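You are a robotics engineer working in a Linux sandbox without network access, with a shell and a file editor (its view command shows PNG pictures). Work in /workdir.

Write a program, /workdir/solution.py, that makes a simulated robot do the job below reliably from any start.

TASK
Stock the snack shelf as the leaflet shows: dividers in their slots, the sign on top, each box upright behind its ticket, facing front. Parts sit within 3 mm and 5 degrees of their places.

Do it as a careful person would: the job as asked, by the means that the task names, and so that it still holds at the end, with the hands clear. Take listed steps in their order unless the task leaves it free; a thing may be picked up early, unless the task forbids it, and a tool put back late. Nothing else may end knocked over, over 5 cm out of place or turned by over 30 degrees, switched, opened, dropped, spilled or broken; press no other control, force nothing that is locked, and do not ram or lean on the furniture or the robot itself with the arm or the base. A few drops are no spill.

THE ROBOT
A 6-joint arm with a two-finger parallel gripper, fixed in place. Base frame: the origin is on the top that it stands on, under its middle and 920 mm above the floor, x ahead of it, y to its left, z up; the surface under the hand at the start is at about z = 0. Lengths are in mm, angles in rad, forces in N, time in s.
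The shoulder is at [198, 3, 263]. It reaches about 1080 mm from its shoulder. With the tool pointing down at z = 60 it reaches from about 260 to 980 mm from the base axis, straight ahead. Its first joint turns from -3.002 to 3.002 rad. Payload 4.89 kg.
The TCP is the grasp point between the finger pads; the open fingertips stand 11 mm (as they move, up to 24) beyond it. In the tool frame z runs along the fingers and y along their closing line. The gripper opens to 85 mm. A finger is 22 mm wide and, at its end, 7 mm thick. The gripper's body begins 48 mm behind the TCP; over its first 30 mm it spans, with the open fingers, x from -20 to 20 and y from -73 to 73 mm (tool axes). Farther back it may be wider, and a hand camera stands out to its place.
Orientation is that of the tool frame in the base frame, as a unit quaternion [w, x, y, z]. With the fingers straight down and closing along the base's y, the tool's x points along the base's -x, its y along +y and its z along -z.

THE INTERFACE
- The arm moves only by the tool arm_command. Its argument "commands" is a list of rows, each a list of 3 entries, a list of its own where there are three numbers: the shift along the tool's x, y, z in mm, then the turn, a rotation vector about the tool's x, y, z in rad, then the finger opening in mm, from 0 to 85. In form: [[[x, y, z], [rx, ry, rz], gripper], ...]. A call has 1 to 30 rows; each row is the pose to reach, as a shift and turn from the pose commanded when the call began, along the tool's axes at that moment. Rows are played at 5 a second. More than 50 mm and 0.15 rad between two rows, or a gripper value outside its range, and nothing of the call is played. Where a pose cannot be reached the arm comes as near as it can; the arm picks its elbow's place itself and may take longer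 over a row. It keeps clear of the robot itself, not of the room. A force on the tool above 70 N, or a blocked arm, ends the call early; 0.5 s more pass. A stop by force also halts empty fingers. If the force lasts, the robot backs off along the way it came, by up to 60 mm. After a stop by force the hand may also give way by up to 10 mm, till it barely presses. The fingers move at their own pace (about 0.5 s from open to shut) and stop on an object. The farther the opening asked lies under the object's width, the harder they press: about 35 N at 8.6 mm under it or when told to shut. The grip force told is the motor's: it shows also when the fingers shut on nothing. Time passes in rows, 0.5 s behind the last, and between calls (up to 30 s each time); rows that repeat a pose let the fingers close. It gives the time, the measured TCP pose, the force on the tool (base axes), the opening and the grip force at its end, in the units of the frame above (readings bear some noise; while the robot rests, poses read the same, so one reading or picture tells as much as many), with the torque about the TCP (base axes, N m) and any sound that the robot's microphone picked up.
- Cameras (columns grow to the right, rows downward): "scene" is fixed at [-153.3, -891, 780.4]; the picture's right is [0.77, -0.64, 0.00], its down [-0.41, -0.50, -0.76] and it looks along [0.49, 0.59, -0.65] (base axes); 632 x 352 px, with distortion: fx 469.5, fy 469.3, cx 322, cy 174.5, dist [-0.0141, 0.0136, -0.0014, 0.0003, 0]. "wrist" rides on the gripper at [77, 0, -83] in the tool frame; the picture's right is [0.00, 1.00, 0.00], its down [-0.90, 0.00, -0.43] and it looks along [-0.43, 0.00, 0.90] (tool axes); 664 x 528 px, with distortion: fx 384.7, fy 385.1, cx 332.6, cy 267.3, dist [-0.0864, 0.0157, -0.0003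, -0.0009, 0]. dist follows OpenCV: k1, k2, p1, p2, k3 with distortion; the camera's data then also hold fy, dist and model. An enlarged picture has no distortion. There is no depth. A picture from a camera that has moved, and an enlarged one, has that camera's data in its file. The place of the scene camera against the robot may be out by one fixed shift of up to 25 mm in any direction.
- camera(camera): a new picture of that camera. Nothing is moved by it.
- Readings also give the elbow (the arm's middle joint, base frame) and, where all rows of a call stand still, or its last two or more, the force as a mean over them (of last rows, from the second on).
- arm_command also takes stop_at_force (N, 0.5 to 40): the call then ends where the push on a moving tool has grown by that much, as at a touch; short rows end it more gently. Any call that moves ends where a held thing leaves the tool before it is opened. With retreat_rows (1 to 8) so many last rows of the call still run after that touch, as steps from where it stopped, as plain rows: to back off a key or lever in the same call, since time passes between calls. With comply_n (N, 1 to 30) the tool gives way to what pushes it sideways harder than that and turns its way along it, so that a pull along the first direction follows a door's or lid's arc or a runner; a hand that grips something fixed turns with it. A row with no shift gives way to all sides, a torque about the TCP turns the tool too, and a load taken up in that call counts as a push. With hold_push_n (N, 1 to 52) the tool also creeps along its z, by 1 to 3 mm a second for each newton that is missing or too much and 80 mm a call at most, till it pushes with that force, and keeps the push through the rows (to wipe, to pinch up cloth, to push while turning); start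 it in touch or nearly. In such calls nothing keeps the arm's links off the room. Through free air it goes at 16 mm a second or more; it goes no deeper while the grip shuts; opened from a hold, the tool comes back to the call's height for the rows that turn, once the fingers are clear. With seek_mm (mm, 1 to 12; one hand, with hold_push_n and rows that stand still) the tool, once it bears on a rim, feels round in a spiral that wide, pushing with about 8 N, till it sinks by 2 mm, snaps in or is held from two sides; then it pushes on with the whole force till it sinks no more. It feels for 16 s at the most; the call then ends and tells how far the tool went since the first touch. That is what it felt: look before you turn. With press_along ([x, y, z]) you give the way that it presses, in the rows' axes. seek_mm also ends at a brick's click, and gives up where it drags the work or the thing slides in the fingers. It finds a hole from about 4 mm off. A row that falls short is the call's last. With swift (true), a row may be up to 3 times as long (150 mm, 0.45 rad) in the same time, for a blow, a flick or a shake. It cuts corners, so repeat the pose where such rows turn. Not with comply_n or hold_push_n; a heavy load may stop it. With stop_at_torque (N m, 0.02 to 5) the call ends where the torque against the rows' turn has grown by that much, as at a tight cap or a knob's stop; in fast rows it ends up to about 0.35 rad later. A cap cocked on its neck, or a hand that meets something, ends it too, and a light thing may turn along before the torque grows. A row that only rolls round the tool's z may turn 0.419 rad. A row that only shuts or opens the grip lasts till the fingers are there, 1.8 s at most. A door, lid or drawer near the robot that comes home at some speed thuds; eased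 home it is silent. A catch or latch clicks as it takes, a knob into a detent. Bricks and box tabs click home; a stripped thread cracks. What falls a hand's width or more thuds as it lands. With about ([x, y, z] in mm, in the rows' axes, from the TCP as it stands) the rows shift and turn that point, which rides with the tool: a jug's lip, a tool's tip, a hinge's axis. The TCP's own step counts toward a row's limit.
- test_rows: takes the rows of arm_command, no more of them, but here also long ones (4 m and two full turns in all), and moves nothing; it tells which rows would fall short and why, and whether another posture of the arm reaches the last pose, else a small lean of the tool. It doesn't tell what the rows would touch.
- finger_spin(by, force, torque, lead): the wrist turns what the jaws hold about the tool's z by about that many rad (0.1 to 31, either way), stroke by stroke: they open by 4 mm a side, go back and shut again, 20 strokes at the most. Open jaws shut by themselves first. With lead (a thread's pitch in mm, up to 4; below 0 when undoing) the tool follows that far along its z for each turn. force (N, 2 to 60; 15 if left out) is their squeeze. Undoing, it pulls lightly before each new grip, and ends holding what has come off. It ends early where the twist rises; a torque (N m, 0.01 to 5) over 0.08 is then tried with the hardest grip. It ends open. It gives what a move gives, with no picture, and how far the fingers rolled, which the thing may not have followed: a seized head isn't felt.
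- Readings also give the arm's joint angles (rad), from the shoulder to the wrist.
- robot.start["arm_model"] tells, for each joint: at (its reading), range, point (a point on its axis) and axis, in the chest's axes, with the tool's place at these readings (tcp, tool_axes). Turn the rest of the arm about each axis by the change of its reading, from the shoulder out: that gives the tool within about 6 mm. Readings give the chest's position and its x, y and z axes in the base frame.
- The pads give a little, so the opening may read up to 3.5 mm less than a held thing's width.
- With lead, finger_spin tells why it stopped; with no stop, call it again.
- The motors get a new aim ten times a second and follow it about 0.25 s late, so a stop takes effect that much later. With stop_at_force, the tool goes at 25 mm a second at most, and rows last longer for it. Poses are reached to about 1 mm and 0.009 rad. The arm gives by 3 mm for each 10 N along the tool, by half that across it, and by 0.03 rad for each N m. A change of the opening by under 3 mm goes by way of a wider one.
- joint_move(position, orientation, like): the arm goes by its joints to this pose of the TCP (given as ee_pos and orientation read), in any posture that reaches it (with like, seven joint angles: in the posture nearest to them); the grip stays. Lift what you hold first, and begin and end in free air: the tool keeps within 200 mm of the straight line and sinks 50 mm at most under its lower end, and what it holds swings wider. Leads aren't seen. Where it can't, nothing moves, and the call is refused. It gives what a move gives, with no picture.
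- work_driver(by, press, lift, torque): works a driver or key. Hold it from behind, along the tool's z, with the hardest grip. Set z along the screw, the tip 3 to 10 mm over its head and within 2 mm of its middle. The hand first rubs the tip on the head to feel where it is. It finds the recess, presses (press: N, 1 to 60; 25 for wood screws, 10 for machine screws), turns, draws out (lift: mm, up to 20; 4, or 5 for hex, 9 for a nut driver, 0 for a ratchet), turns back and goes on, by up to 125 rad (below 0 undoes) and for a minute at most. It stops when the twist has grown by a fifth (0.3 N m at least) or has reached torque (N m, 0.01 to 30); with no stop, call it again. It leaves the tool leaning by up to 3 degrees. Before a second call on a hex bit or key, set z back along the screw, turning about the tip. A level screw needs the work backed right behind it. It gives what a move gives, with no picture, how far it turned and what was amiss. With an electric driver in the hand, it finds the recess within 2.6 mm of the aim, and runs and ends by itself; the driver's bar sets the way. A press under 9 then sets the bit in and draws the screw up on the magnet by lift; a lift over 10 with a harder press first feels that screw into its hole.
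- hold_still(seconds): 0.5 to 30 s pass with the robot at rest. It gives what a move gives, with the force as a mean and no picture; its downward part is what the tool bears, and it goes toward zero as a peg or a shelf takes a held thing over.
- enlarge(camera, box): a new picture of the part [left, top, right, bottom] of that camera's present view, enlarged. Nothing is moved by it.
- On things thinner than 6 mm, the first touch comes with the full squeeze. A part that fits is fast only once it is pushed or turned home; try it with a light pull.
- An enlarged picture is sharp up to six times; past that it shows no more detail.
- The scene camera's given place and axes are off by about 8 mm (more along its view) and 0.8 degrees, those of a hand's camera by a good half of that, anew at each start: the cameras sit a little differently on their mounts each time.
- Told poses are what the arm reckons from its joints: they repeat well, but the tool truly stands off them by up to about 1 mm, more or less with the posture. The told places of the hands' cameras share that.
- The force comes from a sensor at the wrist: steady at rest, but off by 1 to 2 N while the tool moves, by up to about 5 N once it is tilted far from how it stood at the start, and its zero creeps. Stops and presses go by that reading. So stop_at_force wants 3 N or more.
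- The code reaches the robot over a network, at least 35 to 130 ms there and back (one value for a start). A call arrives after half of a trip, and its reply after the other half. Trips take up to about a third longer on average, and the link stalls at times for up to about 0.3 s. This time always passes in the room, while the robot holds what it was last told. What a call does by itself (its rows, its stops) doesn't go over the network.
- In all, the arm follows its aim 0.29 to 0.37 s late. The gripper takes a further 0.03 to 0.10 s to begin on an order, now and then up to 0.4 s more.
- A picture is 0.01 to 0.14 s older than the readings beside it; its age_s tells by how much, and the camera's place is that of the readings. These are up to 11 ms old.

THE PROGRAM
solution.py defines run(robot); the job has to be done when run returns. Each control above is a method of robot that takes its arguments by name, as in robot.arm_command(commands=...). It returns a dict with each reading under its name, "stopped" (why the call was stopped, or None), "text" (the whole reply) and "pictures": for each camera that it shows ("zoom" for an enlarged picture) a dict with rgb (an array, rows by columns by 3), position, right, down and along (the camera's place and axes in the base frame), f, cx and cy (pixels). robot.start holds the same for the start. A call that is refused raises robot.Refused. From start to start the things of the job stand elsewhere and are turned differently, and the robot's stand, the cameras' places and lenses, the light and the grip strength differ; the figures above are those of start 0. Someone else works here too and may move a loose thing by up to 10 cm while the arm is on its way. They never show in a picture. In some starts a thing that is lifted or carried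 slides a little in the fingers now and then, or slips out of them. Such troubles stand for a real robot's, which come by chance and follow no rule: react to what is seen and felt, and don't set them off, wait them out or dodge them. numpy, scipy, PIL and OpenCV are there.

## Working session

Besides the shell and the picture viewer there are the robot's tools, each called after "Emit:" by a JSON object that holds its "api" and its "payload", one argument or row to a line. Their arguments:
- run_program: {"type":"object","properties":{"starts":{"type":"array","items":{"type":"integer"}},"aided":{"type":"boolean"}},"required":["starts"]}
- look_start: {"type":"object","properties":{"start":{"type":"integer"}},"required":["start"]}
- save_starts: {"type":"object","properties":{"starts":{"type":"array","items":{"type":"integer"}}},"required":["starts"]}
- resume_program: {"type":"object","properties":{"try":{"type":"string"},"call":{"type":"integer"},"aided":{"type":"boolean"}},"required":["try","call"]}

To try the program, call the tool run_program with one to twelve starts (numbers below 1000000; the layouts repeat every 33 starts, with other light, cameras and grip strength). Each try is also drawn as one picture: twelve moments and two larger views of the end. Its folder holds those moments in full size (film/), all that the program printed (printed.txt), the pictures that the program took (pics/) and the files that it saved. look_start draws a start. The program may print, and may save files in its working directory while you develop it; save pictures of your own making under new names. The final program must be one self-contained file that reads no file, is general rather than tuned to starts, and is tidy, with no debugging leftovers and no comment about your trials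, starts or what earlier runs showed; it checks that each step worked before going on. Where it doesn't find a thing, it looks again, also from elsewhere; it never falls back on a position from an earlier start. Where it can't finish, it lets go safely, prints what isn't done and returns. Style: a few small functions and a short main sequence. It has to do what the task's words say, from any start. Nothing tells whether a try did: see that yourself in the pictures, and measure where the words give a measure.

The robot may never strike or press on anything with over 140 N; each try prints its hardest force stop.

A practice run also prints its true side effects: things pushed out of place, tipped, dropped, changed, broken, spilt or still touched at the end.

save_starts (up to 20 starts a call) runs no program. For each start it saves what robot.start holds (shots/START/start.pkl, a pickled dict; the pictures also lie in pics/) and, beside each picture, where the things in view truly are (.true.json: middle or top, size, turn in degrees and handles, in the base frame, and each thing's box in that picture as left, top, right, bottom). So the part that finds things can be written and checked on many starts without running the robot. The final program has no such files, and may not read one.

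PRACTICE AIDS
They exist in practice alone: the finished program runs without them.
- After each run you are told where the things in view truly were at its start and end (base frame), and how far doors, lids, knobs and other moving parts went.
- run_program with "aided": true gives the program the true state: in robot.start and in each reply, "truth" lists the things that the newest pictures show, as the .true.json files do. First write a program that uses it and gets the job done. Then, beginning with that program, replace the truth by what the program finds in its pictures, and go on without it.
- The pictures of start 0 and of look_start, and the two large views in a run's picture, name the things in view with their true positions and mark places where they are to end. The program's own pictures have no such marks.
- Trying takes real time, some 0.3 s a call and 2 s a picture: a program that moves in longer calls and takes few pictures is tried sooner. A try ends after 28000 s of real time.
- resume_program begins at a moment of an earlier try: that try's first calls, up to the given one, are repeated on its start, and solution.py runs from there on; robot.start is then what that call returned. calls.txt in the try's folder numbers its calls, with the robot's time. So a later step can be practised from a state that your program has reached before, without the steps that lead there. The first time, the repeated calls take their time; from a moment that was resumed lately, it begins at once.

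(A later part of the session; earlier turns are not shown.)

Emit:
{"api": "run_program", "payload": {
  "starts": [277,247,248,249,250,251,252]
}}

```text
start 277: the program ran to its end; ended at 928 s after 642 calls; force stops 0; side effects: none; picture: runs/077_start277/film.png
truly, at the start (base frame, mm): stepped snack shelf middle [369.0, -22.0, 56.0], turned -94.0 degrees; gummy box middle [216.0, 399.0, 34.0], turned -77.0 degrees; shelf divider middle [231.0, 327.0, 30.0], turned -79.0 degrees; mint box middle [311.0, 290.0, 39.0], turned -78.0 degrees; shelf divider middle [236.0, 297.0, 30.0], turned -79.0 degrees; toffee box middle [382.0, 304.0, 37.0], turned -77.0 degrees; shelf divider middle [279.0, -362.0, 30.0], turned -89.0 degrees; fig roll box middle [351.0, -310.0, 41.0], turned -92.0 degrees; shelf divider middle [279.0, -332.0, 30.0], turned -89.0 degrees; almond box middle [352.0, -424.0, 38.0], turned -88.0 degrees; pretzel box middle [381.0, 406.0, 54.0], turned -84.0 degrees; shelf divider middle [242.0, 268.0, 30.0], turned -79.0 degrees; wafer box middle [289.0, 402.0, 52.0], turned -82.0 degrees; shelf divider middle [248.0, 238.0, 30.0], turned -79.0 degrees; cocoa box middle [424.0, -423.0, 56.0], turned -87.0 degrees; shelf divider middle [279.0, -302.0, 30.0], turned -89.0 degrees
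truly, at the end (base frame, mm): stepped snack shelf middle [369.0, -22.0, 56.0], turned -94.0 degrees; gummy box middle [578.0, 83.0, 15.0], turned -105.0 degrees; shelf divider middle [306.0, -137.0, 34.0], turned -94.0 degrees; mint box middle [321.0, 77.0, 57.0], turned -94.0 degrees; shelf divider middle [381.0, -137.0, 90.0], turned -94.0 degrees; toffee box middle [315.0, -4.0, 55.0], turned -94.0 degrees; shelf divider middle [391.0, 6.0, 90.0], turned -95.0 degrees; fig roll box middle [308.0, -90.0, 59.0], turned -94.0 degrees; shelf divider middle [398.0, 80.0, 90.0], turned -94.0 degrees; almond box middle [302.0, -177.0, 56.0], turned -94.0 degrees; pretzel box middle [401.0, 126.0, 128.0], turned -94.0 degrees; shelf divider middle [326.0, 120.0, 34.0], turned -94.0 degrees; wafer box middle [395.0, 43.0, 126.0], turned -94.0 degrees; shelf divider middle [313.0, -41.0, 34.0], turned -94.0 degrees; cocoa box middle [388.0, -34.0, 130.0], turned -94.0 degrees; shelf divider middle [386.0, -75.0, 90.0], turned -94.0 degrees
gummies: stopped in row 11: the held thing left the tool; the commanded pose is now the measured one
gummies: stopped in row 25: the force on the tool changed by as much as was asked; the commanded pose now lies on the row's line, as far along as the tool got
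gummies: stopped in row 4: the held thing left the tool; the commanded pose is now the measured one
gummies: stopped in row 20: the arm was blocked (hand on something outside); the commanded pose is now the measured one
Not done: gummies

start 247: the program ran to its end; ended at 826 s after 532 calls; force stops 0; side effects: none; picture: runs/077_start247/film.png
truly, at the start (base frame, mm): stepped snack shelf middle [344.0, 34.0, 56.0], turned -82.0 degrees; gummy box middle [302.0, 484.0, 34.0], turned -95.0 degrees; shelf divider middle [293.0, 411.0, 30.0], turned -97.0 degrees; mint box middle [358.0, 351.0, 39.0], turned -96.0 degrees; shelf divider middle [289.0, 381.0, 30.0], turned -97.0 degrees; toffee box middle [441.0, 322.0, 37.0], turned 55.0 degrees; shelf divider middle [280.0, -316.0, 30.0], turned -88.0 degrees; fig roll box middle [350.0, -262.0, 41.0], turned -91.0 degrees; shelf divider middle [279.0, -286.0, 30.0], turned -88.0 degrees; almond box middle [354.0, -376.0, 38.0], turned -87.0 degrees; pretzel box middle [443.0, 456.0, 54.0], turned -98.0 degrees; shelf divider middle [285.0, 351.0, 30.0], turned -97.0 degrees; wafer box middle [372.0, 465.0, 52.0], turned -100.0 degrees; shelf divider middle [282.0, 321.0, 30.0], turned -97.0 degrees; cocoa box middle [426.0, -374.0, 56.0], turned -86.0 degrees; shelf divider middle [278.0, -256.0, 30.0], turned -88.0 degrees
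truly, at the end (base frame, mm): stepped snack shelf middle [345.0, 34.0, 56.0], turned -81.0 degrees; gummy box middle [265.0, 192.0, 52.0], turned -82.0 degrees; shelf divider middle [295.0, 3.0, 34.0], turned 98.0 degrees; mint box middle [277.0, 120.0, 57.0], turned -81.0 degrees; shelf divider middle [373.0, -14.0, 90.0], turned -81.0 degrees; toffee box middle [288.0, 40.0, 55.0], turned -82.0 degrees; shelf divider middle [270.0, 162.0, 34.0], turned 98.0 degrees; fig roll box middle [301.0, -43.0, 59.0], turned -81.0 degrees; shelf divider middle [283.0, 77.0, 34.0], turned -82.0 degrees; almond box middle [315.0, -132.0, 56.0], turned -82.0 degrees; pretzel box middle [344.0, 185.0, 128.0], turned -81.0 degrees; shelf divider middle [381.0, -76.0, 90.0], turned 98.0 degrees; wafer box middle [356.0, 102.0, 126.0], turned -82.0 degrees; shelf divider middle [309.0, -93.0, 34.0], turned 99.0 degrees; cocoa box middle [367.0, 25.0, 130.0], turned -82.0 degrees; shelf divider middle [350.0, 140.0, 90.0], turned -81.0 degrees
The shelf is stocked.

start 248: the program ran to its end; ended at 1122 s after 719 calls; force stops 0; side effects: none; picture: runs/077_start248/film.png
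truly, at the start (base frame, mm): stepped snack shelf middle [364.0, 26.0, 56.0], turned -84.0 degrees; gummy box middle [234.0, 468.0, 34.0], turned -84.0 degrees; shelf divider middle [239.0, 394.0, 30.0], turned -86.0 degrees; mint box middle [314.0, 348.0, 39.0], turned -85.0 degrees; shelf divider middle [240.0, 364.0, 30.0], turned -86.0 degrees; toffee box middle [385.0, 352.0, 37.0], turned -84.0 degrees; shelf divider middle [293.0, -335.0, 30.0], turned -89.0 degrees; fig roll box middle [364.0, -283.0, 41.0], turned -92.0 degrees; shelf divider middle [292.0, -305.0, 30.0], turned -89.0 degrees; almond box middle [367.0, -396.0, 38.0], turned -88.0 degrees; pretzel box middle [378.0, 466.0, 54.0], turned -87.0 degrees; shelf divider middle [242.0, 334.0, 30.0], turned -86.0 degrees; wafer box middle [319.0, 469.0, 52.0], turned 112.0 degrees; shelf divider middle [244.0, 304.0, 30.0], turned -86.0 degrees; cocoa box middle [438.0, -395.0, 56.0], turned -87.0 degrees; shelf divider middle [292.0, -275.0, 30.0], turned -89.0 degrees
truly, at the end (base frame, mm): stepped snack shelf middle [364.0, 26.0, 56.0], turned -84.0 degrees; gummy box middle [293.0, 189.0, 52.0], turned -85.0 degrees; shelf divider middle [321.0, -99.0, 34.0], turned 96.0 degrees; mint box middle [298.0, 116.0, 57.0], turned -84.0 degrees; shelf divider middle [311.0, -2.0, 34.0], turned -84.0 degrees; toffee box middle [308.0, 34.0, 55.0], turned -85.0 degrees; shelf divider middle [381.0, 57.0, 90.0], turned -84.0 degrees; fig roll box middle [317.0, -49.0, 59.0], turned -85.0 degrees; shelf divider middle [390.0, -23.0, 90.0], turned -84.0 degrees; almond box middle [325.0, -139.0, 56.0], turned -85.0 degrees; pretzel box middle [371.0, 179.0, 128.0], turned -85.0 degrees; shelf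 divider middle [296.0, 158.0, 34.0], turned -84.0 degrees; wafer box middle [379.0, 94.0, 126.0], turned -85.0 degrees; shelf divider middle [305.0, 72.0, 34.0], turned -84.0 degrees; cocoa box middle [386.0, 17.0, 130.0], turned -85.0 degrees; shelf divider middle [396.0, -85.0, 90.0], turned -84.0 degrees
front divider 4: stopped in row 7: the held thing left the tool; the commanded pose is now the measured one
mints: the arm fell short
fig rolls: stopped in row 11: the held thing left the tool; the commanded pose is now the measured one
The shelf is stocked.

start 249: the program ran to its end; ended at 858 s after 578 calls; force stops 0; side effects: none; picture: runs/077_start249/film.png
truly, at the start (base frame, mm): stepped snack shelf middle [345.0, 35.0, 56.0], turned -86.0 degrees; gummy box middle [285.0, 455.0, 34.0], turned -79.0 degrees; shelf divider middle [296.0, 382.0, 30.0], turned -81.0 degrees; mint box middle [375.0, 343.0, 39.0], turned -80.0 degrees; shelf divider middle [301.0, 353.0, 30.0], turned -81.0 degrees; toffee box middle [444.0, 339.0, 37.0], turned -120.0 degrees; shelf divider middle [284.0, -308.0, 30.0], turned -94.0 degrees; fig roll box middle [373.0, -256.0, 41.0], turned 99.0 degrees; shelf divider middle [286.0, -278.0, 30.0], turned -94.0 degrees; almond box middle [351.0, -376.0, 38.0], turned -93.0 degrees; pretzel box middle [428.0, 467.0, 54.0], turned -82.0 degrees; shelf divider middle [306.0, 323.0, 30.0], turned -81.0 degrees; wafer box middle [357.0, 456.0, 52.0], turned -84.0 degrees; shelf divider middle [311.0, 293.0, 30.0], turned -81.0 degrees; cocoa box middle [422.0, -382.0, 56.0], turned -92.0 degrees; shelf divider middle [288.0, -248.0, 30.0], turned -94.0 degrees
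truly, at the end (base frame, mm): stepped snack shelf middle [345.0, 35.0, 56.0], turned -86.0 degrees; gummy box middle [277.0, 200.0, 52.0], turned -86.0 degrees; shelf divider middle [300.0, -88.0, 34.0], turned -85.0 degrees; mint box middle [283.0, 126.0, 57.0], turned -86.0 degrees; shelf divider middle [293.0, 8.0, 34.0], turned -85.0 degrees; toffee box middle [289.0, 47.0, 55.0], turned -85.0 degrees; shelf divider middle [374.0, -77.0, 90.0], turned 94.0 degrees; fig roll box middle [296.0, -40.0, 59.0], turned -86.0 degrees; shelf divider middle [370.0, -14.0, 90.0], turned -86.0 degrees; almond box middle [303.0, -127.0, 56.0], turned -86.0 degrees; pretzel box middle [354.0, 189.0, 128.0], turned -86.0 degrees; shelf divider middle [280.0, 169.0, 34.0], turned -86.0 degrees; wafer box middle [361.0, 103.0, 126.0], turned -86.0 degrees; shelf divider middle [287.0, 82.0, 34.0], turned 94.0 degrees; cocoa box middle [367.0, 26.0, 130.0], turned -85.0 degrees; shelf divider middle [363.0, 66.0, 90.0], turned -85.0 degrees
front divider 1: it left the fingers
The shelf is stocked.

start 250: the program ran to its end; ended at 822 s after 512 calls; force stops 0; side effects: none; picture: runs/077_start250/film.png
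truly, at the start (base frame, mm): stepped snack shelf middle [383.0, 18.0, 56.0], turned -93.0 degrees; gummy box middle [218.0, 434.0, 34.0], turned 24.0 degrees; shelf divider middle [229.0, 383.0, 30.0], turned -83.0 degrees; mint box middle [307.0, 341.0, 39.0], turned -82.0 degrees; shelf divider middle [233.0, 353.0, 30.0], turned -83.0 degrees; toffee box middle [378.0, 350.0, 37.0], turned -81.0 degrees; shelf divider middle [292.0, -320.0, 30.0], turned -90.0 degrees; fig roll box middle [364.0, -269.0, 41.0], turned -93.0 degrees; shelf divider middle [292.0, -290.0, 30.0], turned -90.0 degrees; almond box middle [364.0, -383.0, 38.0], turned -89.0 degrees; pretzel box middle [365.0, 463.0, 54.0], turned -84.0 degrees; shelf divider middle [237.0, 323.0, 30.0], turned -83.0 degrees; wafer box middle [293.0, 454.0, 52.0], turned -86.0 degrees; shelf divider middle [240.0, 294.0, 30.0], turned -83.0 degrees; cocoa box middle [436.0, -383.0, 56.0], turned -88.0 degrees; shelf divider middle [292.0, -260.0, 30.0], turned -90.0 degrees
truly, at the end (base frame, mm): stepped snack shelf middle [383.0, 18.0, 56.0], turned -93.0 degrees; gummy box middle [338.0, 188.0, 52.0], turned -94.0 degrees; shelf divider middle [411.0, 120.0, 90.0], turned -93.0 degrees; mint box middle [333.0, 117.0, 57.0], turned -94.0 degrees; shelf divider middle [400.0, -34.0, 90.0], turned -93.0 degrees; toffee box middle [328.0, 34.0, 55.0], turned -94.0 degrees; shelf divider middle [331.0, 73.0, 34.0], turned -94.0 degrees; fig roll box middle [324.0, -51.0, 59.0], turned -93.0 degrees; shelf divider middle [337.0, 159.0, 34.0], turned 87.0 degrees; almond box middle [319.0, -138.0, 56.0], turned -94.0 degrees; pretzel box middle [412.0, 167.0, 128.0], turned -94.0 degrees; shelf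 divider middle [322.0, -98.0, 34.0], turned -93.0 degrees; wafer box middle [408.0, 83.0, 126.0], turned -94.0 degrees; shelf divider middle [327.0, -2.0, 34.0], turned -94.0 degrees; cocoa box middle [402.0, 4.0, 130.0], turned -94.0 degrees; shelf divider middle [406.0, 46.0, 90.0], turned -94.0 degrees
The shelf is stocked.

start 251: the program ran to its end; ended at 766 s after 499 calls; force stops 0; side effects: none; picture: runs/077_start251/film.png
truly, at the start (base frame, mm): stepped snack shelf middle [350.0, -32.0, 56.0], turned -88.0 degrees; gummy box middle [310.0, 428.0, 34.0], turned -98.0 degrees; shelf divider middle [297.0, 355.0, 30.0], turned -100.0 degrees; mint box middle [359.0, 292.0, 39.0], turned -99.0 degrees; shelf divider middle [292.0, 325.0, 30.0], turned -100.0 degrees; toffee box middle [416.0, 292.0, 37.0], turned -98.0 degrees; shelf divider middle [287.0, -407.0, 30.0], turned -94.0 degrees; fig roll box middle [362.0, -361.0, 41.0], turned -97.0 degrees; shelf divider middle [289.0, -377.0, 30.0], turned -94.0 degrees; almond box middle [354.0, -475.0, 38.0], turned -93.0 degrees; pretzel box middle [450.0, 392.0, 54.0], turned -101.0 degrees; shelf divider middle [287.0, 296.0, 30.0], turned -100.0 degrees; wafer box middle [372.0, 417.0, 52.0], turned -60.0 degrees; shelf divider middle [282.0, 266.0, 30.0], turned -100.0 degrees; cocoa box middle [426.0, -480.0, 56.0], turned -92.0 degrees; shelf divider middle [291.0, -347.0, 30.0], turned -94.0 degrees
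truly, at the end (base frame, mm): stepped snack shelf middle [350.0, -32.0, 56.0], turned -88.0 degrees; gummy box middle [289.0, 134.0, 52.0], turned -88.0 degrees; shelf divider middle [300.0, -153.0, 34.0], turned 92.0 degrees; mint box middle [291.0, 61.0, 57.0], turned -88.0 degrees; shelf divider middle [375.0, -145.0, 90.0], turned 92.0 degrees; toffee box middle [294.0, -19.0, 55.0], turned -88.0 degrees; shelf divider middle [366.0, 73.0, 90.0], turned -88.0 degrees; fig roll box middle [298.0, -105.0, 59.0], turned -88.0 degrees; shelf divider middle [369.0, -1.0, 90.0], turned -88.0 degrees; almond box middle [301.0, -194.0, 56.0], turned -88.0 degrees; pretzel box middle [365.0, 120.0, 128.0], turned -88.0 degrees; shelf divider middle [293.0, 18.0, 34.0], turned -88.0 degrees; wafer box middle [368.0, 36.0, 126.0], turned -88.0 degrees; shelf divider middle [296.0, -57.0, 34.0], turned -88.0 degrees; cocoa box middle [370.0, -42.0, 130.0], turned -88.0 degrees; shelf divider middle [373.0, -82.0, 90.0], turned -87.0 degrees
The shelf is stocked.

start 252: the program ran to its end; ended at 794 s after 536 calls; force stops 0; side effects: none; picture: runs/077_start252/film.png
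truly, at the start (base frame, mm): stepped snack shelf middle [324.0, -164.0, 56.0], turned -96.0 degrees; gummy box middle [315.0, 279.0, 34.0], turned -95.0 degrees; shelf divider middle [306.0, 205.0, 30.0], turned -97.0 degrees; mint box middle [371.0, 146.0, 39.0], turned -96.0 degrees; shelf divider middle [302.0, 175.0, 30.0], turned -97.0 degrees; toffee box middle [443.0, 137.0, 37.0], turned -95.0 degrees; shelf divider middle [280.0, -532.0, 30.0], turned -84.0 degrees; fig roll box middle [346.0, -474.0, 41.0], turned -87.0 degrees; shelf divider middle [277.0, -502.0, 30.0], turned -84.0 degrees; almond box middle [358.0, -587.0, 38.0], turned -83.0 degrees; pretzel box middle [457.0, 250.0, 54.0], turned -98.0 degrees; shelf divider middle [299.0, 146.0, 30.0], turned -97.0 degrees; wafer box middle [385.0, 259.0, 52.0], turned -100.0 degrees; shelf divider middle [295.0, 116.0, 30.0], turned -97.0 degrees; cocoa box middle [430.0, -580.0, 56.0], turned -82.0 degrees; shelf divider middle [274.0, -473.0, 30.0], turned -84.0 degrees
truly, at the end (base frame, mm): stepped snack shelf middle [324.0, -164.0, 56.0], turned -96.0 degrees; gummy box middle [287.0, 10.0, 52.0], turned -96.0 degrees; shelf divider middle [275.0, -107.0, 34.0], turned -96.0 degrees; mint box middle [280.0, -64.0, 57.0], turned -96.0 degrees; shelf divider middle [284.0, -21.0, 34.0], turned -96.0 degrees; toffee box middle [271.0, -143.0, 55.0], turned -97.0 degrees; shelf divider middle [267.0, -181.0, 34.0], turned -96.0 degrees; fig roll box middle [262.0, -230.0, 59.0], turned -97.0 degrees; shelf divider middle [332.0, -279.0, 90.0], turned -96.0 degrees; almond box middle [252.0, -318.0, 56.0], turned -96.0 degrees; pretzel box middle [360.0, -16.0, 128.0], turned -97.0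 degrees; shelf divider middle [257.0, -277.0, 34.0], turned -96.0 degrees; wafer box middle [353.0, -101.0, 126.0], turned -96.0 degrees; shelf divider middle [339.0, -218.0, 90.0], turned -96.0 degrees; cocoa box middle [344.0, -177.0, 130.0], turned -97.0 degrees; shelf divider middle [355.0, -63.0, 90.0], turned -96.0 degrees
front divider 3: there is no way to take it
The shelf is stocked.
```

```bash
cd /workdir; cmp solution.py runs/077_start252/solution.py && echo same
```

```text
same
```

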